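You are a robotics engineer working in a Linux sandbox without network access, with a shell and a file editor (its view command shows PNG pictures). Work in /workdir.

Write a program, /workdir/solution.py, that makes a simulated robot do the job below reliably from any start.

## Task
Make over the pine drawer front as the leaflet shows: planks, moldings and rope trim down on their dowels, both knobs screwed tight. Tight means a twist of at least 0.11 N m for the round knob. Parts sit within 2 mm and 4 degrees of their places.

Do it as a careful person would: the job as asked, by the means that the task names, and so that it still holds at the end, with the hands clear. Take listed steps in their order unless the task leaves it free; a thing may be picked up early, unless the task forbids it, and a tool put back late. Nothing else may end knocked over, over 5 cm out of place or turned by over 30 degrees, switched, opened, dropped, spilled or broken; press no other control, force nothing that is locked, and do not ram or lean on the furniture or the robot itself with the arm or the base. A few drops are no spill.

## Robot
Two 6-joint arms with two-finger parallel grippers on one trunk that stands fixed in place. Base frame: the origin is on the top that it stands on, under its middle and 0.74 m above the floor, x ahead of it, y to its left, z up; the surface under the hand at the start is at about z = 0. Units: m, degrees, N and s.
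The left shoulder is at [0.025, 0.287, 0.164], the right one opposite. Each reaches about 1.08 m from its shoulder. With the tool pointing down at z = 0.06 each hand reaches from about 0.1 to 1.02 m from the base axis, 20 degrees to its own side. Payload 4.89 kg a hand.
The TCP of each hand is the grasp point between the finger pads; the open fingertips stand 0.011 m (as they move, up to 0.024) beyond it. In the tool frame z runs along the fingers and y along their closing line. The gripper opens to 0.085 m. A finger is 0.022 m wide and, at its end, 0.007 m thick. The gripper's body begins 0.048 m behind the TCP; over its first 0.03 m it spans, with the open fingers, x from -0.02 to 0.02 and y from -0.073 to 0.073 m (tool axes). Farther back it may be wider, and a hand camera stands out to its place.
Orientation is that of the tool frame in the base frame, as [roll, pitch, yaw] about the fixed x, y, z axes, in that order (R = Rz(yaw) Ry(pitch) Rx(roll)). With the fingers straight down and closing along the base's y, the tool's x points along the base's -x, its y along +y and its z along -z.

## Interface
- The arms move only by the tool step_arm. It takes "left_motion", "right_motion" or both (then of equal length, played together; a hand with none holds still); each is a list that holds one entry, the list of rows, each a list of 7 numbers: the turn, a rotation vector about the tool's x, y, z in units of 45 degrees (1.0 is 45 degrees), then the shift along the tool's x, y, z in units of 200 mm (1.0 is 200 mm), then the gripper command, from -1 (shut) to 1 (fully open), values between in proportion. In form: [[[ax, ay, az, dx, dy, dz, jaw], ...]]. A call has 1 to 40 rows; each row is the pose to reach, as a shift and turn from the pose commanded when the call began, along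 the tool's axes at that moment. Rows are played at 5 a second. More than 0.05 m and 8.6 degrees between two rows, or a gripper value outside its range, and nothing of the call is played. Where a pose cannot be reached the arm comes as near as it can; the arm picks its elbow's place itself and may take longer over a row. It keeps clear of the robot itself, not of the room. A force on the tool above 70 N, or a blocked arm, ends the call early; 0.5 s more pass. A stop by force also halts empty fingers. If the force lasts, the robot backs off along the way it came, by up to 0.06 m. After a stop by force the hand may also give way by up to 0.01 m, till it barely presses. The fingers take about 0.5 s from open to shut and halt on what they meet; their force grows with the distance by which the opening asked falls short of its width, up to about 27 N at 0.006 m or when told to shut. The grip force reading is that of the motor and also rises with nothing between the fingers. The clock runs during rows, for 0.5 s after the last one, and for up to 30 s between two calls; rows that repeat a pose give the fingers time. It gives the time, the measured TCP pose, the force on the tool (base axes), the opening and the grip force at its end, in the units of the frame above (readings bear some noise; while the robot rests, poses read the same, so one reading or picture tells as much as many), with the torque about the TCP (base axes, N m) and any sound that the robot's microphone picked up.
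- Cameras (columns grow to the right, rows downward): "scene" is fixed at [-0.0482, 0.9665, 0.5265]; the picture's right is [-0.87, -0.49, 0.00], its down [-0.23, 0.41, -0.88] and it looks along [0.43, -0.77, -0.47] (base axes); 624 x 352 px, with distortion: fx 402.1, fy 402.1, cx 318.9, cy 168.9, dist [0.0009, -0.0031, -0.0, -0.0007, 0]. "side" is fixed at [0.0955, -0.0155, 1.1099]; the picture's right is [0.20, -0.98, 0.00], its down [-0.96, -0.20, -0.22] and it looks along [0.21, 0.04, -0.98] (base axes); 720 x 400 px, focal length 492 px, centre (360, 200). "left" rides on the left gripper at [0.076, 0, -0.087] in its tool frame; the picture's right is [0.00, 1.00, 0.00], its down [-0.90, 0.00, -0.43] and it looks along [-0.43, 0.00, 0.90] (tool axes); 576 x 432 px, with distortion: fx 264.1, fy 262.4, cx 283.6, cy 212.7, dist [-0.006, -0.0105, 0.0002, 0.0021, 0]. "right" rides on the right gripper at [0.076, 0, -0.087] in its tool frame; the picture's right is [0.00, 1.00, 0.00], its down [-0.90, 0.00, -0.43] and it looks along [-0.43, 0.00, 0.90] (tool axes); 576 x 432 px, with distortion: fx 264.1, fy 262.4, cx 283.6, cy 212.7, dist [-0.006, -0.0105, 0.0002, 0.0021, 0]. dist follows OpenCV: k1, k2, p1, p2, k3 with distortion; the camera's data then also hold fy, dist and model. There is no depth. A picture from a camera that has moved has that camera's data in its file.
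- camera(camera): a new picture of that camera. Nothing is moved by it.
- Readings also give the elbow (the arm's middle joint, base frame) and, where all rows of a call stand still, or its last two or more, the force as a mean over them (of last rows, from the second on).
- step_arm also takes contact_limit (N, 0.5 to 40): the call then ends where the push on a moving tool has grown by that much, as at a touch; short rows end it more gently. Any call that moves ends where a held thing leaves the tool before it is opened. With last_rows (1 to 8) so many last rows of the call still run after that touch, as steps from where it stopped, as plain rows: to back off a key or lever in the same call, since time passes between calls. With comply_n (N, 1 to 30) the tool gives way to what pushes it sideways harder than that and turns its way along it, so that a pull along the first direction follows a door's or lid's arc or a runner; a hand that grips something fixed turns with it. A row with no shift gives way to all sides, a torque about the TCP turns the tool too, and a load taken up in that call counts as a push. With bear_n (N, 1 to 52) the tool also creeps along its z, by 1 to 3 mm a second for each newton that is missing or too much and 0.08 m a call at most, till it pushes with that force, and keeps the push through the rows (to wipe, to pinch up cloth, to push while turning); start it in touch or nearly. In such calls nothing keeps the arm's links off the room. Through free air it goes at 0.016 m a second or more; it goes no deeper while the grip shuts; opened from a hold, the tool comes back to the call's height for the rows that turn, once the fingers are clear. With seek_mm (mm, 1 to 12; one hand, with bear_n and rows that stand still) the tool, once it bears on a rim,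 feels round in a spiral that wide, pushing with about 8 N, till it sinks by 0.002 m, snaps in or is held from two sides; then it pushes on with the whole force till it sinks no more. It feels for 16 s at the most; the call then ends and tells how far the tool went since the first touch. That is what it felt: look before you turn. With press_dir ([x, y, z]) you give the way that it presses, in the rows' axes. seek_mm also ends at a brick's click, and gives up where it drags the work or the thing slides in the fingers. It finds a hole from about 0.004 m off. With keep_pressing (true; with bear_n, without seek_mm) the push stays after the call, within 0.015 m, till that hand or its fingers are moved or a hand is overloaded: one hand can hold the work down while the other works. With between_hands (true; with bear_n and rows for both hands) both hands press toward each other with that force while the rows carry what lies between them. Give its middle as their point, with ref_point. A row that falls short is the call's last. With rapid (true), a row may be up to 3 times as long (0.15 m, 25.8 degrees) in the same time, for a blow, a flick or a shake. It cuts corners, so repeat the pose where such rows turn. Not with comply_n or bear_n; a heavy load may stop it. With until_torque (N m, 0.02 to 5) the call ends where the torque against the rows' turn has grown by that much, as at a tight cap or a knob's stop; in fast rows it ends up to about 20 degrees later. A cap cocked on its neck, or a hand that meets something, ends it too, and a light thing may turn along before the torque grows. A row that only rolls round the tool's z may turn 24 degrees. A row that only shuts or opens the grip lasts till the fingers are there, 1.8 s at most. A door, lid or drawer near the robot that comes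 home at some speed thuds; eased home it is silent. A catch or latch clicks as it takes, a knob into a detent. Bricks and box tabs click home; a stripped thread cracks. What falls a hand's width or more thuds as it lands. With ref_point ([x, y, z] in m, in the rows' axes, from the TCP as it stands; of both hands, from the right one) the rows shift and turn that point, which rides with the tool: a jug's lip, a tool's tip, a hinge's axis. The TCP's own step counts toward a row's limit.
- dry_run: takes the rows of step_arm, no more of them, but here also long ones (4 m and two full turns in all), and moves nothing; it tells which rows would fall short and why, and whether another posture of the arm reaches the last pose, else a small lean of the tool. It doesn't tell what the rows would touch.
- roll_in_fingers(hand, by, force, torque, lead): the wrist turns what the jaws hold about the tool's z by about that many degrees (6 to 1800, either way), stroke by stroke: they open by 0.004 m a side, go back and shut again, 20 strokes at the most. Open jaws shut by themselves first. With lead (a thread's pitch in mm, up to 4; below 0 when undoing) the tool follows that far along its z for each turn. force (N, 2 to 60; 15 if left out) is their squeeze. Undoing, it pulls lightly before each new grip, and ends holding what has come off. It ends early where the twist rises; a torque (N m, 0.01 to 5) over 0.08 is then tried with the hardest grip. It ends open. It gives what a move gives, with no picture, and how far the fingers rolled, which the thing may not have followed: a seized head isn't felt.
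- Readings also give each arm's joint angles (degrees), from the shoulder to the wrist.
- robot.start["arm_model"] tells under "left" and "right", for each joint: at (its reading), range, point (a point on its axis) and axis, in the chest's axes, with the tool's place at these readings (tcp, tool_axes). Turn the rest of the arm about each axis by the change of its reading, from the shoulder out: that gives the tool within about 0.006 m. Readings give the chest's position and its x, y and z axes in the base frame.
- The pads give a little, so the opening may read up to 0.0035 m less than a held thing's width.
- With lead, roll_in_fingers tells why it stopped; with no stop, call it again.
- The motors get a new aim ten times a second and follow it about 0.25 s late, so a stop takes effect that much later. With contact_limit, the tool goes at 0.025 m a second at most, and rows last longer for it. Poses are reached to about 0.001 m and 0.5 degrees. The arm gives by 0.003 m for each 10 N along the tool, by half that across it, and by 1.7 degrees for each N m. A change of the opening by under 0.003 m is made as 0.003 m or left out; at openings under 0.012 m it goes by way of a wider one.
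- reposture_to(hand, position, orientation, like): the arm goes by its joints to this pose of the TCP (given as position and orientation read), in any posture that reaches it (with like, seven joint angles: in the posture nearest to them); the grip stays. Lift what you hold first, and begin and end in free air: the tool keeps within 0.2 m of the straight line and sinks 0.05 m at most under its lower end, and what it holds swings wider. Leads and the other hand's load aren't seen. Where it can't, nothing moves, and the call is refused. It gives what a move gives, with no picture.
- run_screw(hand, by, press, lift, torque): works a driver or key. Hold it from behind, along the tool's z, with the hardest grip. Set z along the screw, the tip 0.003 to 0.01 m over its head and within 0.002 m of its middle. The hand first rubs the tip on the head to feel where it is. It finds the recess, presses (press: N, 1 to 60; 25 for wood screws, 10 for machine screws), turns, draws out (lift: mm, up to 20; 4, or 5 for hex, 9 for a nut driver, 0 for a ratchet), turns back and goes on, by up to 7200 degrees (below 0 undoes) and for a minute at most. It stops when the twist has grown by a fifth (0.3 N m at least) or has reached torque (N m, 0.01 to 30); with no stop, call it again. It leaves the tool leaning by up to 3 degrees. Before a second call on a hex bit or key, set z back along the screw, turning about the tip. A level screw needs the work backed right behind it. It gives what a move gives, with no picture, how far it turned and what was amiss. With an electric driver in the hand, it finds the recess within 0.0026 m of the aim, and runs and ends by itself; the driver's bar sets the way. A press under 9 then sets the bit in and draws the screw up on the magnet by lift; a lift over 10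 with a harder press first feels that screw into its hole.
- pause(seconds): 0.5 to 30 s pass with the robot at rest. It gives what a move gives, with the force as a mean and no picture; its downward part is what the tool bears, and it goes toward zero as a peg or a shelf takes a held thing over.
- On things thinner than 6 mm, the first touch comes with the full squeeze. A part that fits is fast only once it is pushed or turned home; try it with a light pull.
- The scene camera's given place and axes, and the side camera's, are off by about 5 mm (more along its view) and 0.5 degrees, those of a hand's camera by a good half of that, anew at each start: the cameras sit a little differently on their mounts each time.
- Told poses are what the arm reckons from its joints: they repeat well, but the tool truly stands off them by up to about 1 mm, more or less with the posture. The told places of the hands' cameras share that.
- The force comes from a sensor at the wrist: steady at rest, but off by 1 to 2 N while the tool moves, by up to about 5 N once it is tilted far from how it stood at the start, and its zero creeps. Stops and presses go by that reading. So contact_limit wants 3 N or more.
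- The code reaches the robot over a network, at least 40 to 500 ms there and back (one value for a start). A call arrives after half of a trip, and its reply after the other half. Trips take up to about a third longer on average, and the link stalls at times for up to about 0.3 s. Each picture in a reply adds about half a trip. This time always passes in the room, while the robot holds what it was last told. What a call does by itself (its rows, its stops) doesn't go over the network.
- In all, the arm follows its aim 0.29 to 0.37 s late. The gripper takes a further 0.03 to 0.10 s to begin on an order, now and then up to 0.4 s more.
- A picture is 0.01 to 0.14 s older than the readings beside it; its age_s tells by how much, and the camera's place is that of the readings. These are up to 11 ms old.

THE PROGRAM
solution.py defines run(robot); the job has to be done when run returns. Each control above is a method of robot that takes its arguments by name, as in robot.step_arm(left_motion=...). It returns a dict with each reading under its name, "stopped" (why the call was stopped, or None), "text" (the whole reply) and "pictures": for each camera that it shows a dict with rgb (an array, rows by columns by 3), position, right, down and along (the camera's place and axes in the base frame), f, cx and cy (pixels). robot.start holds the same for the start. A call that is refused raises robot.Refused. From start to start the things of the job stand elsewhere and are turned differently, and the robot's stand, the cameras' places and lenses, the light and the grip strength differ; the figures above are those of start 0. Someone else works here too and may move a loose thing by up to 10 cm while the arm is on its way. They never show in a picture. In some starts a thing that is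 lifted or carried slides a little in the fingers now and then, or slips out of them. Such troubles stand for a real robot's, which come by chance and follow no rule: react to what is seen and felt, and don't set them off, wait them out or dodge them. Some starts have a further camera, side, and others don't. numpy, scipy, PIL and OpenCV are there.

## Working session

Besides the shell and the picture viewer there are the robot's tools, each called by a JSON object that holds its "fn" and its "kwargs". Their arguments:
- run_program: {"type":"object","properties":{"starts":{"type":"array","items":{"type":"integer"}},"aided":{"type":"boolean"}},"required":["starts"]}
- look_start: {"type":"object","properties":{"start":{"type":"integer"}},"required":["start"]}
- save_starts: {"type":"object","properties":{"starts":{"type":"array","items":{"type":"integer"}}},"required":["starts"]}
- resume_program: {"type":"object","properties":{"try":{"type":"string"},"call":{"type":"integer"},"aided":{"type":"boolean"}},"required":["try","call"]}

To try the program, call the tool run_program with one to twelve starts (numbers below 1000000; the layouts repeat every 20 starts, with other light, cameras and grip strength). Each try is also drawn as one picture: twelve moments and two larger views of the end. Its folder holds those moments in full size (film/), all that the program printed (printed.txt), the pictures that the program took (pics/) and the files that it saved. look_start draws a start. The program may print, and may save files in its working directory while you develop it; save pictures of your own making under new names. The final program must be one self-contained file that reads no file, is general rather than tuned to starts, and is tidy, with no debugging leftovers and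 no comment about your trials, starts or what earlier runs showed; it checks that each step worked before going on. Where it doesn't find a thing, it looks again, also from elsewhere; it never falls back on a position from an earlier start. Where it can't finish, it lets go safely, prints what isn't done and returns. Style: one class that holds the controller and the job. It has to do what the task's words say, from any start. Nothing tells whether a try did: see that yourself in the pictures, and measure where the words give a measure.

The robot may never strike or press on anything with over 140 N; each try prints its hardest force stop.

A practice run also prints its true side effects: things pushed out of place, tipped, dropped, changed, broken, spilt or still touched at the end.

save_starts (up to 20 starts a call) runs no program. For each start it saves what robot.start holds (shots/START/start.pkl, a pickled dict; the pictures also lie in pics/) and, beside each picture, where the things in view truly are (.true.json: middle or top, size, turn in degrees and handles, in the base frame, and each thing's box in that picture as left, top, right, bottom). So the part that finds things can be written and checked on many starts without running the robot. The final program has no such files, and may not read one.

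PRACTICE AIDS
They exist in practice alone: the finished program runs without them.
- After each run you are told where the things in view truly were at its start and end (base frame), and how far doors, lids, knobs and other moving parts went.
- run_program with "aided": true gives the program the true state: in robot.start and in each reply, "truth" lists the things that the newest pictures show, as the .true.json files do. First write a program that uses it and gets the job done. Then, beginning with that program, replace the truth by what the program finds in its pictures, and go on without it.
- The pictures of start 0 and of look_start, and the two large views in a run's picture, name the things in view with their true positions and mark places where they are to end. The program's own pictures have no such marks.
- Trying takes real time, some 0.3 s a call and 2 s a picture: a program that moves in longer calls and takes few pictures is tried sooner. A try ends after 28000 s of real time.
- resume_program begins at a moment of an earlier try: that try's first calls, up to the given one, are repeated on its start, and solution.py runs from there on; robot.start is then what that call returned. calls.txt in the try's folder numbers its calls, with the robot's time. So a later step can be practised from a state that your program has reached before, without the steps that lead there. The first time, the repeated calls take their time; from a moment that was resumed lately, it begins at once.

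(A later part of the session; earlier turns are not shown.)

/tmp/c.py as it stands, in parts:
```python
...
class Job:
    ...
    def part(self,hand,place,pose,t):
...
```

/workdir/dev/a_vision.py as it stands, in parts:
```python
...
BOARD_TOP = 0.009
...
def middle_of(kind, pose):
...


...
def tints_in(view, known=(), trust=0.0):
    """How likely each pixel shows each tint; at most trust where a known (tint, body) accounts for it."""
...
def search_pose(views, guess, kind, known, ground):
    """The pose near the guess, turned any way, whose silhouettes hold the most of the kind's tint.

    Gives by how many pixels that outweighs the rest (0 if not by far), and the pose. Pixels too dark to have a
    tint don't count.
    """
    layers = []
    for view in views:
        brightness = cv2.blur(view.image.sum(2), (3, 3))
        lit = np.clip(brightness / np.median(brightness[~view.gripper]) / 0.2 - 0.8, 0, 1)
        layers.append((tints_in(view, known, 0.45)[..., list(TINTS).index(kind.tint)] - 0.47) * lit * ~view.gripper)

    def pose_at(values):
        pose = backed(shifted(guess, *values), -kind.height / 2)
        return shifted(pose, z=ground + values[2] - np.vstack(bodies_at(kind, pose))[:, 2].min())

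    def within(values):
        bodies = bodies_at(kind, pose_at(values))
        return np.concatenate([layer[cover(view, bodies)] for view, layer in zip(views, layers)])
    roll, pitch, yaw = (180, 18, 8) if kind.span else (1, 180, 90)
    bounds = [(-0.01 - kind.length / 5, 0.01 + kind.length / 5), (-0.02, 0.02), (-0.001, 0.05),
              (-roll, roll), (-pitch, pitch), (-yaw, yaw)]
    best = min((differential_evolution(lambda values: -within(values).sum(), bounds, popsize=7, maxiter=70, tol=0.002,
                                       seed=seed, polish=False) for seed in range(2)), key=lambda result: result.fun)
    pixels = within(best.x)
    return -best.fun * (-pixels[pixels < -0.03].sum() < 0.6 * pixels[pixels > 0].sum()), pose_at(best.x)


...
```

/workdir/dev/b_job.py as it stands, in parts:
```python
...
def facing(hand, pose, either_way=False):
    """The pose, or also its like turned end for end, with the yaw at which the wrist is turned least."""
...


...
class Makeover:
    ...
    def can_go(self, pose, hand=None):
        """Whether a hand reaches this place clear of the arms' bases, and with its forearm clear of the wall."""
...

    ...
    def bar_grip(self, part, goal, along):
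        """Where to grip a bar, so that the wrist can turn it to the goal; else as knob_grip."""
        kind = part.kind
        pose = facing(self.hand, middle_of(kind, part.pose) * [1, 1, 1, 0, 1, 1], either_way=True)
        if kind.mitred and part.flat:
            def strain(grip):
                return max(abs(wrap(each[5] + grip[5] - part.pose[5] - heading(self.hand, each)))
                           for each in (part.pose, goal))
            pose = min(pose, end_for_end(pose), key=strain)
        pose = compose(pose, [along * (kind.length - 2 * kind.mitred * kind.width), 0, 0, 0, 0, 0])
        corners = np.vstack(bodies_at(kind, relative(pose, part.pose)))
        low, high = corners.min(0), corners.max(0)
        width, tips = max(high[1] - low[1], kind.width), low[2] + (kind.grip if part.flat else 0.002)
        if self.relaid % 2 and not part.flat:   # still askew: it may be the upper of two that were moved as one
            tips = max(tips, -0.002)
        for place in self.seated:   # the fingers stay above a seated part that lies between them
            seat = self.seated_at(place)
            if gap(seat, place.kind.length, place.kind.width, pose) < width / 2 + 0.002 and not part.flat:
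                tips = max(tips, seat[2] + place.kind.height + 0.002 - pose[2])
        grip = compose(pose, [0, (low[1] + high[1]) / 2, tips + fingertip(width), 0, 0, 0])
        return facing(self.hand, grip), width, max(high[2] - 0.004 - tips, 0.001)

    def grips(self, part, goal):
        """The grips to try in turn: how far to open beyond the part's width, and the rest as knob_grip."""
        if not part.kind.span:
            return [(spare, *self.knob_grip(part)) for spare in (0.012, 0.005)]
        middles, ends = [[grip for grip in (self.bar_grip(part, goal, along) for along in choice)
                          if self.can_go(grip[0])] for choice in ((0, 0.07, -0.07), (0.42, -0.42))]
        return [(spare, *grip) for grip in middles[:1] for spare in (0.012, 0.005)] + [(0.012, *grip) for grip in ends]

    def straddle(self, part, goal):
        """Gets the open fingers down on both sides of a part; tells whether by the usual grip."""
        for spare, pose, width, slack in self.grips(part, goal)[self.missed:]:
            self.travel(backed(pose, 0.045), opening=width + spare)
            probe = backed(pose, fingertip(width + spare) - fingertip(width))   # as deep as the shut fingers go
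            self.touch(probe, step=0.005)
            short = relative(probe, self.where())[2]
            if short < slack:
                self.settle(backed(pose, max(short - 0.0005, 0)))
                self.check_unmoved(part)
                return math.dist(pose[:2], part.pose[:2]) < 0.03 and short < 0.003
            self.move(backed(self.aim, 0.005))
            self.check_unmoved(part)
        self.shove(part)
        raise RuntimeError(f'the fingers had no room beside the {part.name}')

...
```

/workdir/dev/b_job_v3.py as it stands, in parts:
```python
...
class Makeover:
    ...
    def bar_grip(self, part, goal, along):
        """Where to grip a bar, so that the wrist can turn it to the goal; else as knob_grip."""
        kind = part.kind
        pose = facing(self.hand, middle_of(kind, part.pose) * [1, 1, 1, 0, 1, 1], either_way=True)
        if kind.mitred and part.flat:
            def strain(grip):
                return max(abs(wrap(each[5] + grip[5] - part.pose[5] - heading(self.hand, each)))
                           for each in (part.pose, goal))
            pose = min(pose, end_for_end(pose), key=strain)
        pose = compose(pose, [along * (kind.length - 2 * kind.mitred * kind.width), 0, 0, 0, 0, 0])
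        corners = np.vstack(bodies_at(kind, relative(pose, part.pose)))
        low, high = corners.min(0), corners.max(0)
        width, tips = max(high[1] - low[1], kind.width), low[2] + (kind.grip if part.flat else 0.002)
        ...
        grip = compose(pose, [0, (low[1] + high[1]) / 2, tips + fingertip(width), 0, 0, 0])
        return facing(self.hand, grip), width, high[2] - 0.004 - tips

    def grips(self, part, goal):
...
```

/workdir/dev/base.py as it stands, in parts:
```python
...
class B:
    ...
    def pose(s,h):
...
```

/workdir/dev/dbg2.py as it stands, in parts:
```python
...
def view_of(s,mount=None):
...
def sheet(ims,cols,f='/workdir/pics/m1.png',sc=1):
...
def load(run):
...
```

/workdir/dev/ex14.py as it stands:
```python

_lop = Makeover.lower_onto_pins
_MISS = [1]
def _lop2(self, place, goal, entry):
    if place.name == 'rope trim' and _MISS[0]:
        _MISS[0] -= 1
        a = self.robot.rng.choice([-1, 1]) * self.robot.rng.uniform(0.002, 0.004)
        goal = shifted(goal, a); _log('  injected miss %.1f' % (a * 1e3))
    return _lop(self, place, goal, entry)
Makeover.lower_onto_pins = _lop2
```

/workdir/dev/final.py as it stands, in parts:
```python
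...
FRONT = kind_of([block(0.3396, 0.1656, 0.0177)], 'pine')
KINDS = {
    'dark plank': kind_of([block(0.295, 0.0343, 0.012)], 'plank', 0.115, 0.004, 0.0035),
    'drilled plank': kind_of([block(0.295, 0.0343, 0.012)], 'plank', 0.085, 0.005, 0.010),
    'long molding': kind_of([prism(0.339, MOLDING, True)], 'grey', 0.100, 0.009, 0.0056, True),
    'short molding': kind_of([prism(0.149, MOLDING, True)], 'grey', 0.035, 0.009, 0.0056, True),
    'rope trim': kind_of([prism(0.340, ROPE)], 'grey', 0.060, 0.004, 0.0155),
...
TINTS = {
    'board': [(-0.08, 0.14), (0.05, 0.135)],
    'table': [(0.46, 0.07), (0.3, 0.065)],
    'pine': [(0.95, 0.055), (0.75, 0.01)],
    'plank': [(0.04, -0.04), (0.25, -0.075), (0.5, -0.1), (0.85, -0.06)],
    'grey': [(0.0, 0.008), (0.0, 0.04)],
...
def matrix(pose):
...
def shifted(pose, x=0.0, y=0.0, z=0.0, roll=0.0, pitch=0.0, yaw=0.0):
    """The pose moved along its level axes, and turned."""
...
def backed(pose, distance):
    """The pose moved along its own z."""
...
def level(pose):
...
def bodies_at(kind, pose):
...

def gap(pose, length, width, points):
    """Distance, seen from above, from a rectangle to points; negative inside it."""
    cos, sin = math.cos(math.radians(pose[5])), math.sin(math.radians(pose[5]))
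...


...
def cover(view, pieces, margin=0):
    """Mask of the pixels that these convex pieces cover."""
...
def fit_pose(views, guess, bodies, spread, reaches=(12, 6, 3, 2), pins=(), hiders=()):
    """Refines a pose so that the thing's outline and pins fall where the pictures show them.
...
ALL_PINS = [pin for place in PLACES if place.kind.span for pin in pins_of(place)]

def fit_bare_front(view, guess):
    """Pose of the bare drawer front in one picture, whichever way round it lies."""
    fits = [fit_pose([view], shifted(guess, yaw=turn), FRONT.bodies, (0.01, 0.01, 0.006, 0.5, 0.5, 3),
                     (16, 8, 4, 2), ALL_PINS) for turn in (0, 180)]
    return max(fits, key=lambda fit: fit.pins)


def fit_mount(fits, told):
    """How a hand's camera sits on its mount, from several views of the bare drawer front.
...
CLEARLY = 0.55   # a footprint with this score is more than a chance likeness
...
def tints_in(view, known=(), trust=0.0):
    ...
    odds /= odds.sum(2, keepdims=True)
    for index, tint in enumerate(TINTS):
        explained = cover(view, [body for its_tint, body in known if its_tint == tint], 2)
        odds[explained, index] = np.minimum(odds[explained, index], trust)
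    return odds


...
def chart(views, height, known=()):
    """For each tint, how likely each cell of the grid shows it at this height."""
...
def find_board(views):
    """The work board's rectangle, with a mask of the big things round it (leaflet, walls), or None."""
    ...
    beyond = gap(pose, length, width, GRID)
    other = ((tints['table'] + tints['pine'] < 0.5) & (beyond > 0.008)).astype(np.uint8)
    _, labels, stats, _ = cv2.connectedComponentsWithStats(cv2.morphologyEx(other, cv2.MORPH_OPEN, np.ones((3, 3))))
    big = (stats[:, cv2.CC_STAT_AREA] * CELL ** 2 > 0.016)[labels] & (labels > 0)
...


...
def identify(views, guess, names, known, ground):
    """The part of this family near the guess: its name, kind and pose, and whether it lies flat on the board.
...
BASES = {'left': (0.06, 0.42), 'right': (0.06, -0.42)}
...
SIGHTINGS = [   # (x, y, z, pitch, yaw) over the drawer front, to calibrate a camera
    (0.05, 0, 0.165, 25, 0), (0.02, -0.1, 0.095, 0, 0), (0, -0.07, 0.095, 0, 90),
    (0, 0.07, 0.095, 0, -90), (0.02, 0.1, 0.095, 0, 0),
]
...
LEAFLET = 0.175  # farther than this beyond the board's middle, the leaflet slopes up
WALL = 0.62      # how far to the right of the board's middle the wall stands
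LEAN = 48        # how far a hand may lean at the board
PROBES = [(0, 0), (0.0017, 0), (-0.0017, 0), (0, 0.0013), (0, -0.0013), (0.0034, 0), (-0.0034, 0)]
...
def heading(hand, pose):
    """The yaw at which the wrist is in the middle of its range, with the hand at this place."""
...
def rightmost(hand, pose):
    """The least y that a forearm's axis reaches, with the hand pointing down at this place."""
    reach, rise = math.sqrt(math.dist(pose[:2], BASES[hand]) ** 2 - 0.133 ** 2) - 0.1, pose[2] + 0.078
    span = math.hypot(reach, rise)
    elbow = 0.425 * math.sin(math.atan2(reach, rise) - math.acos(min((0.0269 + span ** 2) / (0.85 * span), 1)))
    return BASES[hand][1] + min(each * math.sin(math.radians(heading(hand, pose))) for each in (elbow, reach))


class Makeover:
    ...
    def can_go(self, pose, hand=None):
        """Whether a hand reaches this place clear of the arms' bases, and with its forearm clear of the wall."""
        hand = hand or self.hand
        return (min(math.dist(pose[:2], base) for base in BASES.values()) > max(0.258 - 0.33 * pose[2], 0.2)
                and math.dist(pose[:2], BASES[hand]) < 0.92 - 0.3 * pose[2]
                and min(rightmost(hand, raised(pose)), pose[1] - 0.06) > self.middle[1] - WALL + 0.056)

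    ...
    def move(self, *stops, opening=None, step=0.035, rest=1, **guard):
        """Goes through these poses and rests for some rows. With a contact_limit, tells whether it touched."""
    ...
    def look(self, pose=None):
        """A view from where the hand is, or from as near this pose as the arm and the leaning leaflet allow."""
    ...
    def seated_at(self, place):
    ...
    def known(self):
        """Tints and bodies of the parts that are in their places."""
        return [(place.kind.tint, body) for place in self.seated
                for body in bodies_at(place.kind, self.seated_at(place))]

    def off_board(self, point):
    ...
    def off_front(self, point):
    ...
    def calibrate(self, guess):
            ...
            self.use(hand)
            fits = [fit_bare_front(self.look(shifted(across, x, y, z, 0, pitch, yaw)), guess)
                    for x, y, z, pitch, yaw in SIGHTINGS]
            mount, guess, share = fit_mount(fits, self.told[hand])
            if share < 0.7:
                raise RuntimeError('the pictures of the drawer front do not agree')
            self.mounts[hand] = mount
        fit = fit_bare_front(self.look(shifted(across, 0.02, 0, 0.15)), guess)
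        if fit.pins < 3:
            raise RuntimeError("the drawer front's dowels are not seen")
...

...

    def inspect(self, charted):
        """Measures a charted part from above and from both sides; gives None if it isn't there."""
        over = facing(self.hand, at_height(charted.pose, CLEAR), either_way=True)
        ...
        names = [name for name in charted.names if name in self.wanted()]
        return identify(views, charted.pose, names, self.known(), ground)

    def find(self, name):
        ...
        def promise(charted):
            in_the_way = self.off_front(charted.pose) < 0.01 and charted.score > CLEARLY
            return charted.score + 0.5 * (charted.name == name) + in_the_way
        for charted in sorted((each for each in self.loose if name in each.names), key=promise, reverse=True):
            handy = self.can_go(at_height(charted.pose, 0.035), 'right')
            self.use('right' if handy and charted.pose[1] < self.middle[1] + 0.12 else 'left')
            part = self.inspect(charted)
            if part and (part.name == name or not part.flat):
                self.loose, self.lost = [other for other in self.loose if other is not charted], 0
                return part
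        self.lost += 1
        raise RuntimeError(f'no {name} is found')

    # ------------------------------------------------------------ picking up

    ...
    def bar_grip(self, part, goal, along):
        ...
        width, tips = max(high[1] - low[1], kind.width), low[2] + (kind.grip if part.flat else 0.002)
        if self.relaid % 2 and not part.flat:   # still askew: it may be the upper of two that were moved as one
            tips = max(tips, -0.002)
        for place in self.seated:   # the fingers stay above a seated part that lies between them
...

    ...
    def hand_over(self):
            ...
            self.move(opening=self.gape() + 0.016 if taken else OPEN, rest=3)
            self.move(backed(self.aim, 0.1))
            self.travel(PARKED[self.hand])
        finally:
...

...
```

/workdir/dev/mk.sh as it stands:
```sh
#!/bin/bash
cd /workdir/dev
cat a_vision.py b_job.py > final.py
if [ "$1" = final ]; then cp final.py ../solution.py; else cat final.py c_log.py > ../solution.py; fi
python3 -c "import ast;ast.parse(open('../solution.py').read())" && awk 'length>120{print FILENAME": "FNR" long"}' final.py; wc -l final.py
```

```bash
cd /workdir/dev; cp a_vision.py a_vision_v4.py; cp b_job.py b_job_v4.py; python3 - <<'EOF'
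def sub(f, pairs):
    s = open(f).read()
    for a, b in pairs:
        assert s.count(a) == 1, (f, a, s.count(a))
        s = s.replace(a, b)
    open(f, 'w').write(s)
sub('a_vision.py', [
('''def fit_bare_front(view, guess):
    """Pose of the bare drawer front in one picture, whichever way round it lies."""
    fits = [fit_pose([view], shifted(guess, yaw=turn), FRONT.bodies, (0.01, 0.01, 0.006, 0.5, 0.5, 3),
                     (16, 8, 4, 2), ALL_PINS) for turn in (0, 180)]
    return max(fits, key=lambda fit: fit.pins)
''', '''def fit_bare_front(views, guess):
    """Pose of the bare drawer front in each of these pictures, whichever way round it lies."""
    both = [[fit_pose([view], shifted(guess, yaw=turn), FRONT.bodies, (0.01, 0.01, 0.006, 0.5, 0.5, 3),
                      (16, 8, 4, 2), ALL_PINS) for view in views] for turn in (0, 180)]
    return max(both, key=lambda fits: sum(fit.pins for fit in fits))
'''),
('''    for index, tint in enumerate(TINTS):
        explained = cover(view, [body for its_tint, body in known if its_tint == tint], 2)
        odds[explained, index] = np.minimum(odds[explained, index], trust)
    return odds
''', '''    for tint, layer in zip(TINTS, np.moveaxis(odds, -1, 0)):
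        explained = cover(view, [body for its_tint, body in known if its_tint == tint], 2)
        layer[explained] = np.minimum(layer[explained], trust)
        if tint == 'pine' and known:   # in the light off the board, a plank's side looks like pine
            odds[~explained, list(TINTS).index('plank')] += layer[~explained]
    return odds
'''),
('''    other = ((tints['table'] + tints['pine'] < 0.5) & (beyond > 0.008)).astype(np.uint8)
''', '''    other = ((tints['board'] + tints['plank'] + tints['grey'] > 0.5) & (beyond > 0.008)).astype(np.uint8)
'''),
])
sub('b_job.py', [
('''WALL = 0.62      # how far to the right of the board's middle the wall stands
''', '''BACK = 0.41      # how far beyond the board's middle the back wall stands
WALL = 0.62      # how far to the right of it the side wall stands
'''),
('''    """The least y that a forearm's axis reaches, with the hand pointing down at this place."""
    reach, rise = math.sqrt(math.dist(pose[:2], BASES[hand]) ** 2 - 0.133 ** 2) - 0.1, pose[2] + 0.078
    span = math.hypot(reach, rise)
    elbow = 0.425 * math.sin(math.atan2(reach, rise) - math.acos(min((0.0269 + span ** 2) / (0.85 * span), 1)))
    return BASES[hand][1] + min(each * math.sin(math.radians(heading(hand, pose))) for each in (elbow, reach))
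''', '''    """The least y that a forearm's axis reaches, with the hand at this pose."""
    wrist, up = backed(pose, 0.242), matrix(pose)[:3, 2]
    way = math.radians(heading(hand, wrist))
    lean = math.atan2(up @ [math.cos(way), math.sin(way), 0], up[2])
    reach = math.sqrt(max(math.dist(wrist[:2], BASES[hand]) ** 2 - 0.133 ** 2, 0)) - 0.1 * math.cos(lean)
    rise = wrist[2] - 0.164 + 0.1 * math.sin(lean)
    span = math.hypot(reach, rise)
    elbow = 0.425 * math.sin(math.atan2(reach, rise) - math.acos(min((0.0269 + span ** 2) / (0.85 * span), 1)))
    return BASES[hand][1] + min(each * math.sin(way) for each in (elbow, reach))
'''),
('''        """Whether a hand reaches this place clear of the arms' bases, and with its forearm clear of the wall."""
''', '''        """Whether a hand reaches this pose with its arm clear of the arms' bases and of the walls."""
'''),
('''                and math.dist(pose[:2], BASES[hand]) < 0.92 - 0.3 * pose[2]
''', '''                and math.dist(pose[:2], BASES[hand]) < 0.92 - 0.3 * pose[2] and pose[0] < self.middle[0] + BACK - 0.12
'''),
('''        """Tints and bodies of the parts that are in their places."""
        return [(place.kind.tint, body) for place in self.seated
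                for body in bodies_at(place.kind, self.seated_at(place))]
''', '''        """Tints and bodies of the drawer front and of the parts that are in their places."""
        return tinted(FRONT, self.front) + [each for place in self.seated
                                            for each in tinted(place.kind, self.seated_at(place))]
'''),
('''            fits = [fit_bare_front(self.look(shifted(across, x, y, z, 0, pitch, yaw)), guess)
                    for x, y, z, pitch, yaw in SIGHTINGS]
            mount, guess, share = fit_mount(fits, self.told[hand])
''', '''            views = [self.look(shifted(across, x, y, z, 0, pitch, yaw)) for x, y, z, pitch, yaw in SIGHTINGS]
            mount, guess, share = fit_mount(fit_bare_front(views, guess), self.told[hand])
'''),
('''        fit = fit_bare_front(self.look(shifted(across, 0.02, 0, 0.15)), guess)
''', '''        fit = fit_bare_front([self.look(shifted(across, 0.02, 0, 0.15))], guess)[0]
'''),
('''    def inspect(self, charted):
''', '''    def inspect(self, charted, known):
'''),
('''        return identify(views, charted.pose, names, self.known(), ground)
''', '''        return identify(views, charted.pose, names, known, ground)
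'''),
('''            in_the_way = self.off_front(charted.pose) < 0.01 and charted.score > CLEARLY
            return charted.score + 0.5 * (charted.name == name) + in_the_way
''', '''            points = np.vstack([charted.pose[:3], *bodies_at(KINDS[charted.name], charted.pose)])
            in_the_way = self.off_front(points).min() < 0.01 and charted.score > CLEARLY
            return charted.score + 0.5 * (charted.name == name) + in_the_way
        known = self.known()
'''),
('''            part = self.inspect(charted)
''', '''            part = self.inspect(charted, known)
'''),
('''                return part
        self.lost += 1
''', '''                return part
            if part:
                known += tinted(part.kind, part.pose)
        self.lost += 1
'''),
('''        if self.relaid % 2 and not part.flat:   # still askew: it may be the upper of two that were moved as one
''', '''        if self.relaid % 2 and not (part.flat or self.missed):   # still askew: it may lie on one that moved with it
'''),
('''            self.move(backed(self.aim, 0.1))
''', '''            self.move(backed(self.aim, 0.1), level(backed(self.aim, 0.2)))
'''),
])
sub('a_vision.py', [
('''def gap(pose, length, width, points):
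''', '''def tinted(kind, pose):
    return [(kind.tint, body) for body in bodies_at(kind, pose)]


def gap(pose, length, width, points):
'''),
])
EOF
./mk.sh; python3 - <<'EOF'
import sys; sys.path.insert(0,'/workdir/dev')
from final import *
for p,j in (([.3414,-.0654,.2641,-35.9,0,123.6],(34.6,-20.3)),([.3004,-.0016,.1925,-45,0,154.8],(32.1,-8.6)),([.3404,.0416,.1463,-42.5,0,146.4],(38.9,8.0)),([.3866,-.0656,.2653,-29.9,0,103.5],(37.1,-11.7)),([.5392,-.2923,.3216,0,0,0],(-0.8,-1.8))):
    print(rightmost('right',np.array(p)), -0.42+0.425*math.sin(math.radians(j[1]))*math.sin(math.radians(j[0])), heading('right',backed(np.array(p),0.242)), j)
EOF
cat > t37.py <<'EOF'
from dbg2 import *
ims=[]
for run,a,b in (('035_start62',65,73),('035_start62',97,107),('035_start87',0,8),('035_start93',0,8),('035_start76',0,8),('035_start70',216,226)):
    S,F=load(run)
    V=[view_of(s) for s in S[a:b]]; B=find_board(V); T=chart(V,0.02)
    im=np.dstack([T['grey'],T['board']*0.5+T['grey']+0.2*T['table'],T['plank']+0.5*T['pine']])*255; im[B.foreign]=im[B.foreign]*0.5+[100,0,0]
    ims.append(np.uint8(np.clip(im,0,255))[::-1,::-1])
sheet(ims,2,sc=1.2)
EOF
python3 t37.py
```

```text
1366 final.py
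-0.5038219957911128 -0.503727226864763 34.90851862135616 (34.6, -20.3)
-0.4536619576898331 -0.45377171936483773 32.35204493925636 (32.1, -8.6)
-0.3825908021267602 -0.38285688444089533 39.06146481596175 (38.9, 8.0)
-0.47203035649609404 -0.4719872394582318 37.24985060218877 (37.1, -11.7)
-0.4241841962243927 -0.41981361085979374 -0.6346466962756683 (-0.8, -1.8)
```

View /workdir/pics/m1.png

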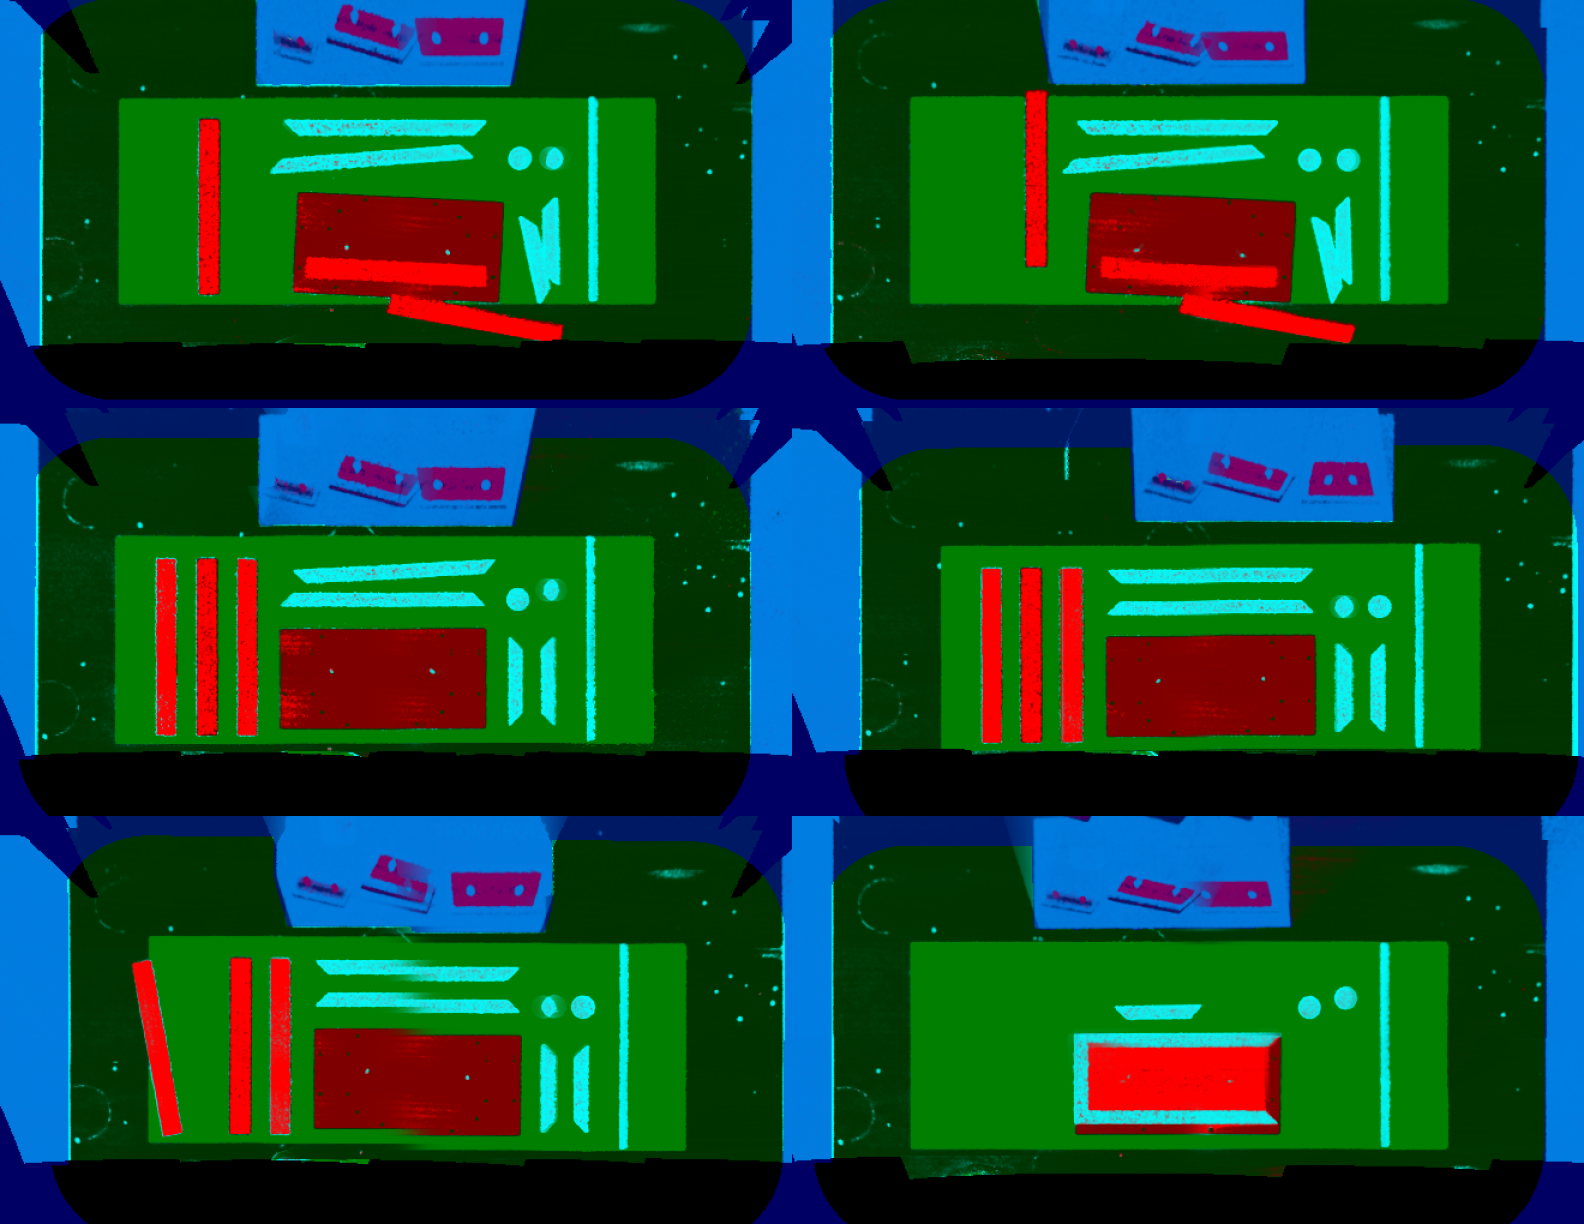

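```bash
cd /workdir/dev; nproc; cat > t40.py <<'EOF'
from dbg2 import *
import a_vision as A, sys, glob, os
from multiprocessing import Pool
def job(run):
    S,F=load(run); I=pickle.load(open(f'/workdir/runs/{run}/ids.pkl','rb')); out=[]
    for r in I:
        g,names,known,gr=r['args']
        if 'plank' not in names[0] or r['truth'] is None: continue
        if r['got'] and r['got'][2] and r['truth'][3]==0: continue
        if gr is True or gr is False or isinstance(gr,np.bool_): gr=BOARD_TOP*bool(gr)
        V=[view_of(S[i]) for i in r['views']]; known=tinted(FRONT,S[r['views'][0]]['front'])+list(known)
        sp=A.search_pose; got=[]
        def spy(*a):
            s=sp(*a); L=[]
            for view in V:
                b=cv2.blur(view.image.sum(2),(3,3)); lit=np.clip(b/np.median(b[~view.gripper])/0.2-0.8,0,1)
                L.append(((tints_in(view,known,0.45)[...,3]-0.47)*lit*~view.gripper)[cover(view,bodies_at(a[2],s[1]))])
            L=np.concatenate(L); got.append('%.0f r%.2f'%(L.sum(),-L[L<-0.03].sum()/max(L[L>0].sum(),1))); return s
        A.search_pose=spy
        p=A.identify(V,g,names,known,gr); A.search_pose=sp
        t=r['truth']; d=p and math.dist(middle_of(p.kind,p.pose)[:3],t[1])*1e3
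        out.append(f"{run} {r['views'][0]} {got} was {r['got'] and r['got'][0][:4]} now "+(f"{p.name[:4]} d{d:.1f} tilt {np.degrees(np.arccos(matrix(p.pose)[2,2])):.0f} flat {int(p.flat)}" if p else 'None')+f" truth {t[0][:4]} {t[3]}")
    return out
runs=[os.path.basename(os.path.dirname(f)) for f in sorted(glob.glob('/workdir/runs/0[23]*/ids.pkl'))]
runs=[r for r in runs if r>='020']
with Pool(int(sys.argv[1])) as P:
    for o in P.imap(job,runs):
        for l in o: print(l,flush=True)
EOF
OMP_NUM_THREADS=1 timeout 570 python3 t40.py 4 2>&1 | tail -90
```

```text
2
021_start9 67 ['48540 r0.02'] was dark now dark d1.3 tilt 38 flat 0 truth dark 39
021_start9 87 ['10780 r0.19'] was dril now dril d0.6 tilt 90 flat 0 truth dark 90
021_start9 135 ['35252 r0.04'] was dril now dril d0.6 tilt 8 flat 0 truth dril 8
021_start9 162 ['34447 r0.04'] was dril now dril d1.2 tilt 11 flat 0 truth dril 11
024_start40 29 ['18884 r0.06'] was dark now dark d0.3 tilt 10 flat 0 truth dark 9
025_start43 81 ['31248 r0.05'] was dark now dark d4.9 tilt 14 flat 0 truth dark 0
025_start45 37 ['33547 r0.08'] was dark now dark d1.1 tilt 2 flat 0 truth dark 2
025_start45 105 ['35311 r0.03'] was dril now dril d0.7 tilt 2 flat 0 truth dril 178
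025_start45 121 [] was dril now dril d0.8 tilt 0 flat 1 truth dril 180
025_start49 72 ['18444 r0.09'] was dril now dril d0.5 tilt 90 flat 0 truth dril 90
025_start49 88 ['28190 r0.10'] was dril now dril d0.5 tilt 43 flat 0 truth dril 43
025_start50 47 ['22709 r0.15'] was dark now dark d0.6 tilt 4 flat 0 truth dark 4
025_start50 79 ['30901 r0.10'] was dark now dark d0.7 tilt 9 flat 0 truth dark 9
025_start56 53 ['13520 r0.20'] was dark now dark d0.3 tilt 90 flat 0 truth dark 90
025_start56 85 ['15341 r0.06'] was dark now dark d0.5 tilt 1 flat 0 truth dark 0
027_start94 67 ['31877 r0.01'] was dril now dril d0.5 tilt 1 flat 0 truth dril 0
027_start94 81 ['32189 r0.02'] was dril now dril d0.5 tilt 0 flat 0 truth dril 0
027_start94 97 ['31658 r0.02'] was dril now dril d0.5 tilt 2 flat 0 truth dril 0
027_start94 111 ['32151 r0.02'] was dril now dril d0.3 tilt 1 flat 0 truth dril 0
027_start94 127 ['31292 r0.01'] was dril now dril d0.4 tilt 1 flat 0 truth dril 0
027_start94 141 ['32362 r0.02'] was dril now dril d0.3 tilt 1 flat 0 truth dril 0
027_start94 157 ['31376 r0.01'] was dril now dril d0.7 tilt 2 flat 0 truth dril 0
027_start94 171 ['32519 r0.02'] was dril now dril d0.3 tilt 1 flat 0 truth dril 0
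027_start94 187 ['31515 r0.01'] was dril now dril d0.8 tilt 2 flat 0 truth dril 0
027_start94 201 ['32524 r0.02'] was dril now dril d0.1 tilt 1 flat 0 truth dril 0
027_start94 217 ['31298 r0.01'] was dril now dril d0.4 tilt 2 flat 0 truth dril 0
027_start94 231 ['32447 r0.01'] was dril now dril d0.3 tilt 1 flat 0 truth dril 0
028_start94 8 ['32986 r0.02'] was dril now dril d0.6 tilt 1 flat 0 truth dril 0
035_start60 46 ['18847 r0.05'] was dark now dark d0.8 tilt 7 flat 0 truth dark 9
035_start62 47 ['-6377 r1.81'] was None now None truth long 0
035_start62 59 ['7804 r0.65'] was None now None truth dril 0
035_start62 79 ['-1452 r422.35'] was None now None truth dark 0
035_start62 85 ['11261 r0.54'] was None now dril d18.5 tilt 6 flat 0 truth dril 0
035_start62 91 ['10211 r0.44'] was dark now dark d67.2 tilt 20 flat 0 truth dril 0
035_start62 107 ['32304 r0.04'] was dark now dark d1.7 tilt 22 flat 0 truth dark 23
035_start62 127 ['-943 r1.06'] was None now None truth dark 0
035_start62 133 ['11249 r0.41'] was dark now dark d65.5 tilt 21 flat 0 truth dril 0
035_start62 155 ['13185 r0.41'] was dark now dark d48.8 tilt 16 flat 0 truth dril 0
035_start62 175 ['-974 r1.07'] was None now None truth dark 0
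035_start62 181 ['10792 r0.43'] was dark now dark d64.4 tilt 19 flat 0 truth dril 0
035_start62 203 ['10342 r0.57'] was None now dark d22.9 tilt 7 flat 0 truth dril 0
035_start62 209 ['11325 r0.41'] was dark now dark d63.3 tilt 19 flat 0 truth dril 0
035_start62 229 ['-792 r1.03'] was None now None truth dark 0
035_start62 235 ['11041 r0.42'] was dark now dark d64.3 tilt 18 flat 0 truth dril 0
035_start62 251 ['30637 r0.05'] was dark now dark d1.2 tilt 6 flat 0 truth dark 7
035_start62 271 ['-1333 r569.71'] was None now None truth dark 0
035_start62 277 ['11553 r0.41'] was dark now dark d63.3 tilt 20 flat 0 truth dril 0
035_start62 299 ['10093 r0.57'] was None now dark d24.6 tilt 5 flat 0 truth dril 0
035_start62 324 ['-1554 r517.62'] was None now None truth dark 0
035_start62 330 ['11020 r0.43'] was dark now dark d64.3 tilt 18 flat 0 truth dril 0
035_start70 38 ['28789 r0.08'] was dark now dark d0.7 tilt 2 flat 0 truth dark 2
035_start72 53 ['3129 r0.71'] was None now None truth dark 0
035_start72 59 ['12459 r0.16'] was dark now dark d0.5 tilt 0 flat 0 truth dark 0
035_start76 37 ['37421 r0.06'] was dark now dark d0.4 tilt 13 flat 0 truth dark 13
035_start76 79 ['33546 r0.07'] was dark now dark d0.8 tilt 9 flat 0 truth dark 9
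035_start76 121 ['34900 r0.04'] was dril now dril d0.5 tilt 8 flat 0 truth dril 8
035_start87 70 ['24395 r0.11'] was dril now dril d5.3 tilt 40 flat 0 truth dril 21
035_start87 86 [] was dril now dril d10.0 tilt 0 flat 1 truth dril 41
035_start87 102 ['16802 r0.11'] was None now dril d0.5 tilt 90 flat 0 truth dril 90
035_start87 108 ['-2448 r120.92'] was None now None truth dark 0
035_start87 124 ['16537 r0.11'] was None now dril d0.7 tilt 90 flat 0 truth dril 90
035_start87 130 ['-2590 r275.43'] was None now None truth dark 0
035_start87 136 ['-2519 r1437.77'] was None now None truth dark 0
035_start87 150 ['16777 r0.11'] was None now dril d0.7 tilt 90 flat 0 truth dril 90
035_start87 156 ['-2315 r1461.76'] was None now None truth dark 0
035_start87 162 ['-2636 r247.78'] was None now None truth dark 0
035_start87 178 ['16706 r0.11'] was None now dril d0.5 tilt 90 flat 0 truth dril 90
035_start87 184 ['-2538 r1590.54'] was None now None truth dark 0
035_start87 190 ['-2507 r1416.98'] was None now None truth dark 0
035_start87 196 ['-5236 r5.90'] was None now None truth dark 0
035_start87 202 ['-11548 r10.48'] was None now None truth shor 0
035_start87 216 ['16325 r0.12'] was None now dril d0.7 tilt 90 flat 0 truth dril 90
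035_start87 222 ['-2606 r868.69'] was None now None truth dark 0
035_start87 228 ['-2362 r1496.88'] was None now None truth dark 0
035_start87 244 ['16500 r0.11'] was None now dril d0.7 tilt 90 flat 0 truth dril 90
035_start87 250 ['-2496 r1578.91'] was None now None truth dark 0
035_start87 256 ['-2465 r1384.94'] was None now None truth dark 0
035_start87 262 ['-5183 r5.43'] was None now None truth dark 0
035_start87 268 ['-11666 r10.87'] was None now None truth shor 0
035_start87 282 ['16568 r0.11'] was None now dril d0.8 tilt 90 flat 0 truth dril 90
035_start87 288 ['-2934 r1775.33'] was None now None truth dark 0
035_start87 294 ['-2265 r1407.35'] was None now None truth dark 0
035_start87 310 ['17129 r0.11'] was None now dril d0.7 tilt 90 flat 0 truth dril 90
035_start87 316 ['-2413 r128.21'] was None now None truth dark 0
035_start87 322 ['-2424 r1327.27'] was None now None truth dark 0
035_start87 328 ['-5073 r5.80'] was None now None truth dark 0
035_start87 334 ['-11741 r10.47'] was None now None truth shor 0
035_start87 348 ['16289 r0.12'] was None now dril d0.6 tilt 90 flat 0 truth dril 90
035_start87 354 ['-2468 r466.10'] was None now None truth dark 0
035_start87 360 ['-2464 r1610.02'] was None now None truth dark 0
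```

```bash
cd /workdir/dev; sed -e "s/if 'plank' not in names\[0\] or/if 'plank' in names[0] or/" -e "s/\[...,3\]-0.47/[...,4]-0.47/" -e "s/r>='020'/r>='025'/" t40.py > t41.py; OMP_NUM_THREADS=1 timeout 575 python3 t41.py 2 2>&1 | tail -90
```

```text
025_start43 133 ['17205 r0.09', '23293 r0.06'] was long now long d0.8 tilt 10 flat 0 truth long 14
025_start43 195 ['13994 r0.03'] was shor now shor d0.6 tilt 0 flat 0 truth shor 0
025_start43 227 ['13287 r0.05'] was shor now shor d1.3 tilt 4 flat 0 truth shor 3
025_start43 269 ['5735 r0.14', '5587 r0.28'] was rope now rope d20.9 tilt 104 flat 0 truth rope 0
025_start43 283 ['13685 r0.11', '12207 r0.28'] was rope now rope d4.4 tilt 6 flat 0 truth rope 6
025_start43 333 ['-3149 r3149.29'] was None now None truth shor 0
025_start43 339 ['-3122 r3121.54'] was None now None truth shor 0
025_start43 417 ['1723 r0.02'] was knob now knob d2.0 tilt 0 flat 0 truth roun 0
025_start43 448 ['2830 r0.03'] was knob now knob d1.8 tilt 1 flat 0 truth roun 0
025_start45 147 ['15941 r0.12', '19674 r0.08'] was long now long d1.4 tilt 6 flat 0 truth long 6
025_start45 189 ['16229 r0.15', '19742 r0.07'] was long now long d0.7 tilt 2 flat 0 truth long 0
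025_start45 241 ['16159 r0.01'] was shor now shor d1.0 tilt 89 flat 0 truth shor 90
025_start45 326 ['3313 r0.02'] was knob now knob d1.7 tilt 1 flat 0 truth roun 0
025_start45 351 ['4606 r0.02'] was knob now knob d1.0 tilt 72 flat 0 truth roun 71
025_start49 172 ['13736 r0.10', '15836 r0.07'] was long now long d2.1 tilt 81 flat 0 truth long 90
025_start49 268 ['2791 r0.03'] was knob now knob d1.4 tilt 1 flat 0 truth roun 0
025_start50 131 ['16890 r0.07', '22549 r0.06'] was long now long d0.2 tilt 13 flat 0 truth long 15
025_start50 193 ['12745 r0.05'] was shor now shor d1.0 tilt 0 flat 0 truth shor 0
025_start50 225 ['14319 r0.06'] was shor now shor d0.4 tilt 0 flat 0 truth shor 0
025_start50 301 ['1066 r0.07'] was knob now knob d0.8 tilt 1 flat 0 truth roun 0
025_start56 147 ['2064 r0.77', '1335 r0.88'] was rope now None truth shor 0
025_start56 161 ['13485 r0.12', '11887 r0.27'] was rope now rope d0.9 tilt 0 flat 1 truth rope 0
025_start56 177 ['459 r0.92', '-2 r1.00'] was rope now None truth shor 0
025_start56 191 ['6773 r0.28', '8852 r0.16'] was long now long d0.9 tilt 0 flat 0 truth long 0
025_start56 271 ['1170 r0.04'] was knob now knob d1.3 tilt 1 flat 0 truth roun 0
026_start47 177 ['12384 r0.05', '9457 r0.27'] was rope now rope d4.3 tilt 2 flat 0 truth rope 0
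026_start47 203 ['2772 r0.01'] was knob now knob d2.0 tilt 4 flat 0 truth roun 0
033_start61 108 ['4564 r0.29'] was rope now rope d17.3 tilt 22 flat 0 truth rope 0
033_start64 108 ['7093 r0.09'] was rope now rope d7.6 tilt 18 flat 0 truth rope 0
033_start64 122 ['7678 r0.22'] was rope now rope d3.9 tilt 66 flat 0 truth rope 5
033_start73 123 ['8454 r0.03'] was rope now rope d6.8 tilt 19 flat 0 truth rope 0
033_start73 139 ['6686 r0.06'] was rope now rope d0.9 tilt 11 flat 0 truth rope 4
033_start75 108 ['7740 r0.11'] was rope now rope d3.4 tilt 102 flat 0 truth rope 0
033_start75 122 ['7949 r0.10'] was rope now rope d3.6 tilt 20 flat 0 truth rope 0
033_start75 138 ['6481 r0.14'] was rope now rope d8.3 tilt 4 flat 0 truth rope 0
033_start78 124 ['5587 r0.03'] was rope now rope d71.1 tilt 2 flat 0 truth long 0
035_start60 108 ['15175 r0.14', '20193 r0.10'] was long now long d1.6 tilt 2 flat 0 truth long 2
035_start60 160 ['15163 r0.04'] was shor now shor d0.9 tilt 22 flat 0 truth shor 26
035_start60 211 ['4421 r0.05'] was knob now knob d0.6 tilt 146 flat 0 truth roun 144
035_start60 225 ['4306 r0.05'] was knob now knob d1.3 tilt 74 flat 0 truth roun 73
035_start70 116 ['16440 r0.13', '20842 r0.10'] was long now long d0.7 tilt 5 flat 0 truth long 6
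035_start70 158 ['14632 r0.15', '18327 r0.15'] was long now long d0.2 tilt 0 flat 0 truth long 0
035_start70 210 ['15951 r0.04'] was shor now shor d2.1 tilt 87 flat 0 truth shor 99
035_start70 270 ['842 r0.06'] was knob now knob d1.3 tilt 1 flat 0 truth roun 0
035_start72 111 ['16905 r0.14', '21049 r0.05'] was long now long d1.6 tilt 6 flat 0 truth long 6
035_start72 173 ['15099 r0.03'] was shor now shor d0.5 tilt 90 flat 0 truth shor 90
035_start72 187 ['14926 r0.03'] was shor now shor d0.7 tilt 89 flat 0 truth shor 90
035_start72 203 ['14899 r0.03'] was shor now shor d0.6 tilt 89 flat 0 truth shor 90
035_start72 217 ['15699 r0.03'] was shor now shor d0.5 tilt 88 flat 0 truth shor 90
035_start72 259 ['10953 r0.15'] was rope now rope d14.2 tilt 5 flat 0 truth rope 0
035_start76 173 ['15867 r0.16', '20939 r0.13'] was long now long d2.1 tilt 3 flat 0 truth long 0
035_start76 235 ['13817 r0.13'] was rope now rope d12.1 tilt 74 flat 0 truth rope 90
035_start76 249 [] was rope now rope d1.4 tilt 180 flat 0 truth rope 180
035_start76 290 ['4163 r0.06'] was knob now knob d0.4 tilt 179 flat 0 truth roun 180
035_start76 340 ['3449 r0.04'] was knob now knob d0.8 tilt 70 flat 0 truth roun 73
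035_start76 396 ['1130 r0.07'] was knob now knob d0.9 tilt 1 flat 0 truth roun 0
035_start77 77 ['15813 r0.14', '20739 r0.13'] was long now long d1.0 tilt 2 flat 0 truth long 0
035_start77 91 ['19633 r0.06', '22761 r0.07'] was long now long d3.9 tilt 5 flat 0 truth long 0
035_start77 133 ['17177 r0.05'] was shor now shor d2.0 tilt 0 flat 0 truth shor 0
035_start77 221 ['3837 r0.02'] was knob now knob d1.1 tilt 75 flat 0 truth roun 73
035_start77 252 ['3428 r0.03'] was knob now knob d1.3 tilt 179 flat 0 truth roun 180
035_start77 266 ['2626 r0.01'] was knob now knob d0.8 tilt 179 flat 0 truth roun 179
035_start77 282 ['3770 r0.02'] was knob now knob d1.1 tilt 74 flat 0 truth roun 70
035_start93 178 ['4782 r0.03'] was knob now knob d0.2 tilt 72 flat 0 truth roun 73
```

```bash
cd /workdir/dev; sed -i 's/-pixels\[pixels < -0.03\].sum() < 0.6 \*/-pixels[pixels < -0.03].sum() < 0.4 */' a_vision.py; awk '/identified \[173/{f=1} f{print} /identified \[233/{exit}' ../runs/035_start72/log.txt | grep -v -E "stock|fit \[|search" | cut -c1-200 | head -70
```

```text
[1061]   identified [173, 174, 175, 176, 177, 178] ('short molding', [334.7, -112.5, 19.9, -89.8, 0.0, 13.7], 'ASKEW') truth ('short molding', [0.335, -0.113, 0.02], 14.0, 90)
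[1061] > pick short molding  call 586
[1070]   touch above end -0.2 free [335.1, -112.1, 68.9, -0.2, 0.0, 13.8] off [0.3, 0.5] [-0.6, -0.4, 0.3] 0.0341
[1076] > check_unmoved short molding call 593
[1078]   held [-0.0, -8.5, -49.5, -90.0, 0.0, -0.0] 0.0
[1078] > let_go call 594
[1081]   !! pick the short molding is not gripped well
[1081] > recover call 596
[1085] === fill short molding call 597 shot 179
[1085] > survey call 597
[1111] > find short molding call 614
[1142]   identified [187, 188, 189, 190, 191, 192] ('short molding', [334.9, -112.4, 19.8, -89.4, 0.1, 13.8], 'ASKEW') truth ('short molding', [0.335, -0.113, 0.02], 14.0, 90)
[1142] > pick short molding  call 627
[1152]   touch above end -0.3 free [335.1, -112.1, 69.3, 0.0, 0.2, 13.6] off [0.2, 0.3] [-0.6, -0.9, 0.1] 0.0273
[1158] > check_unmoved short molding call 634
[1160]   held [-0.3, -8.5, -49.8, -90.0, -0.0, 0.0] 0.0
[1160] > let_go call 635
[1162]   !! pick the short molding is not gripped well
[1162] > recover call 637
[1167] === fill short molding call 638 shot 193
[1167] > survey call 638
[1196] > find short molding call 659
[1226]   identified [203, 204, 205, 206, 207, 208] ('short molding', [334.7, -112.5, 19.9, -88.8, 0.0, 13.7], 'ASKEW') truth ('short molding', [0.335, -0.113, 0.02], 14.0, 90)
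[1226] > pick short molding  call 672
[1235]   touch above end 0.7 free [377.9, -101.8, 34.4, -0.1, 0.0, 13.6] off [0.3, 0.4] [-0.4, -0.6, 1.1] 0.0344
[1238] > check_unmoved short molding call 676
[1239]   held [-44.2, -8.5, -15.5, -90.0, 0.0, 0.0] 0.0167
[1243] > recover call 679
[1243] > lay_aside call 679
[1252]   touch above end 10.0 stopped [392.3, -3.8, 35.5, 0.1, 0.1, 90.0] off [0.3, 0.0] [-0.4, -0.3, 1.5] 0.0167
[1252] > let_go call 682
[1260] === fill short molding call 685 shot 209
[1260] > survey call 685
[1286] > find short molding call 702
[1316]   identified [217, 218, 219, 220, 221, 222] ('short molding', [391.6, -48.1, 19.8, -88.5, 0.1, 90.1], 'ASKEW') truth ('short molding', [0.392, -0.048, 0.02], 90.0, 90)
[1316] > pick short molding  call 715
[1326]   touch above end -0.3 free [392.0, -48.3, 40.6, -0.0, 0.1, 90.1] off [0.2, -0.2] [-0.2, -0.9, 1.2] 0.0344
[1327] > check_unmoved short molding call 718
[1329]   held [0.2, -8.5, -21.8, -90.0, -0.0, -0.0] 0.0167
[1332] > hand_over call 721
[1341] > take_over   call 724
[1350]   held [50.6, 0.0, -29.6, -0.0, 0.0, -0.0] 0.0217
[1360] > recover call 731
[1360] > lay_aside call 731
[1369]   touch above end 11.2 stopped [386.0, 154.7, 39.8, -0.1, -0.1, -90.2] off [-0.0, 0.1] [-0.5, 0.8, 1.8] 0.0217
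[1369] > let_go call 734
[1376] === fill short molding call 737 shot 223
[1376] > survey call 737
[1406] > find short molding call 758
[1433]   identified [233, 234, 235, 236, 237, 238] ('short molding', [385.7, 104.3, 17.5, 0.0, 0.0, 269.4], 'flat') truth ('short molding', [0.385, 0.104, 0.018], -91.0, 0)
```

```bash
cd /workdir/dev; python3 - <<'EOF'
def sub(f, pairs):
    s = open(f).read()
    for a, b in pairs:
        assert s.count(a) == 1, (f, a, s.count(a))
        s = s.replace(a, b)
    open(f, 'w').write(s)
sub('b_job.py', [
('''        return facing(self.hand, grip), width, max(high[2] - 0.004 - tips, 0.001)
''', '''        return facing(self.hand, grip), width, high[2] - 0.004 - tips
'''),
('''                          if self.can_go(grip[0])] for choice in ((0, 0.07, -0.07), (0.42, -0.42))]
''', '''                          if self.can_go(grip[0]) and grip[2] > -0.004] for choice in ((0, 0.07, -0.07), (0.42, -0.42))]
'''),
('''            if short < slack:
''', '''            if short < max(slack, 0.001):
'''),
])
EOF
grep -n "0.4 \* pixels" a_vision.py; ./mk.sh; cat ex14.py >> ../solution.py; echo "DROP.update({k: 0.45 for k in range(10)})" >> ../solution.py
```

```text
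636:    return -best.fun * (-pixels[pixels < -0.03].sum() < 0.4 * pixels[pixels > 0].sum()), pose_at(best.x)
1366 final.py
```

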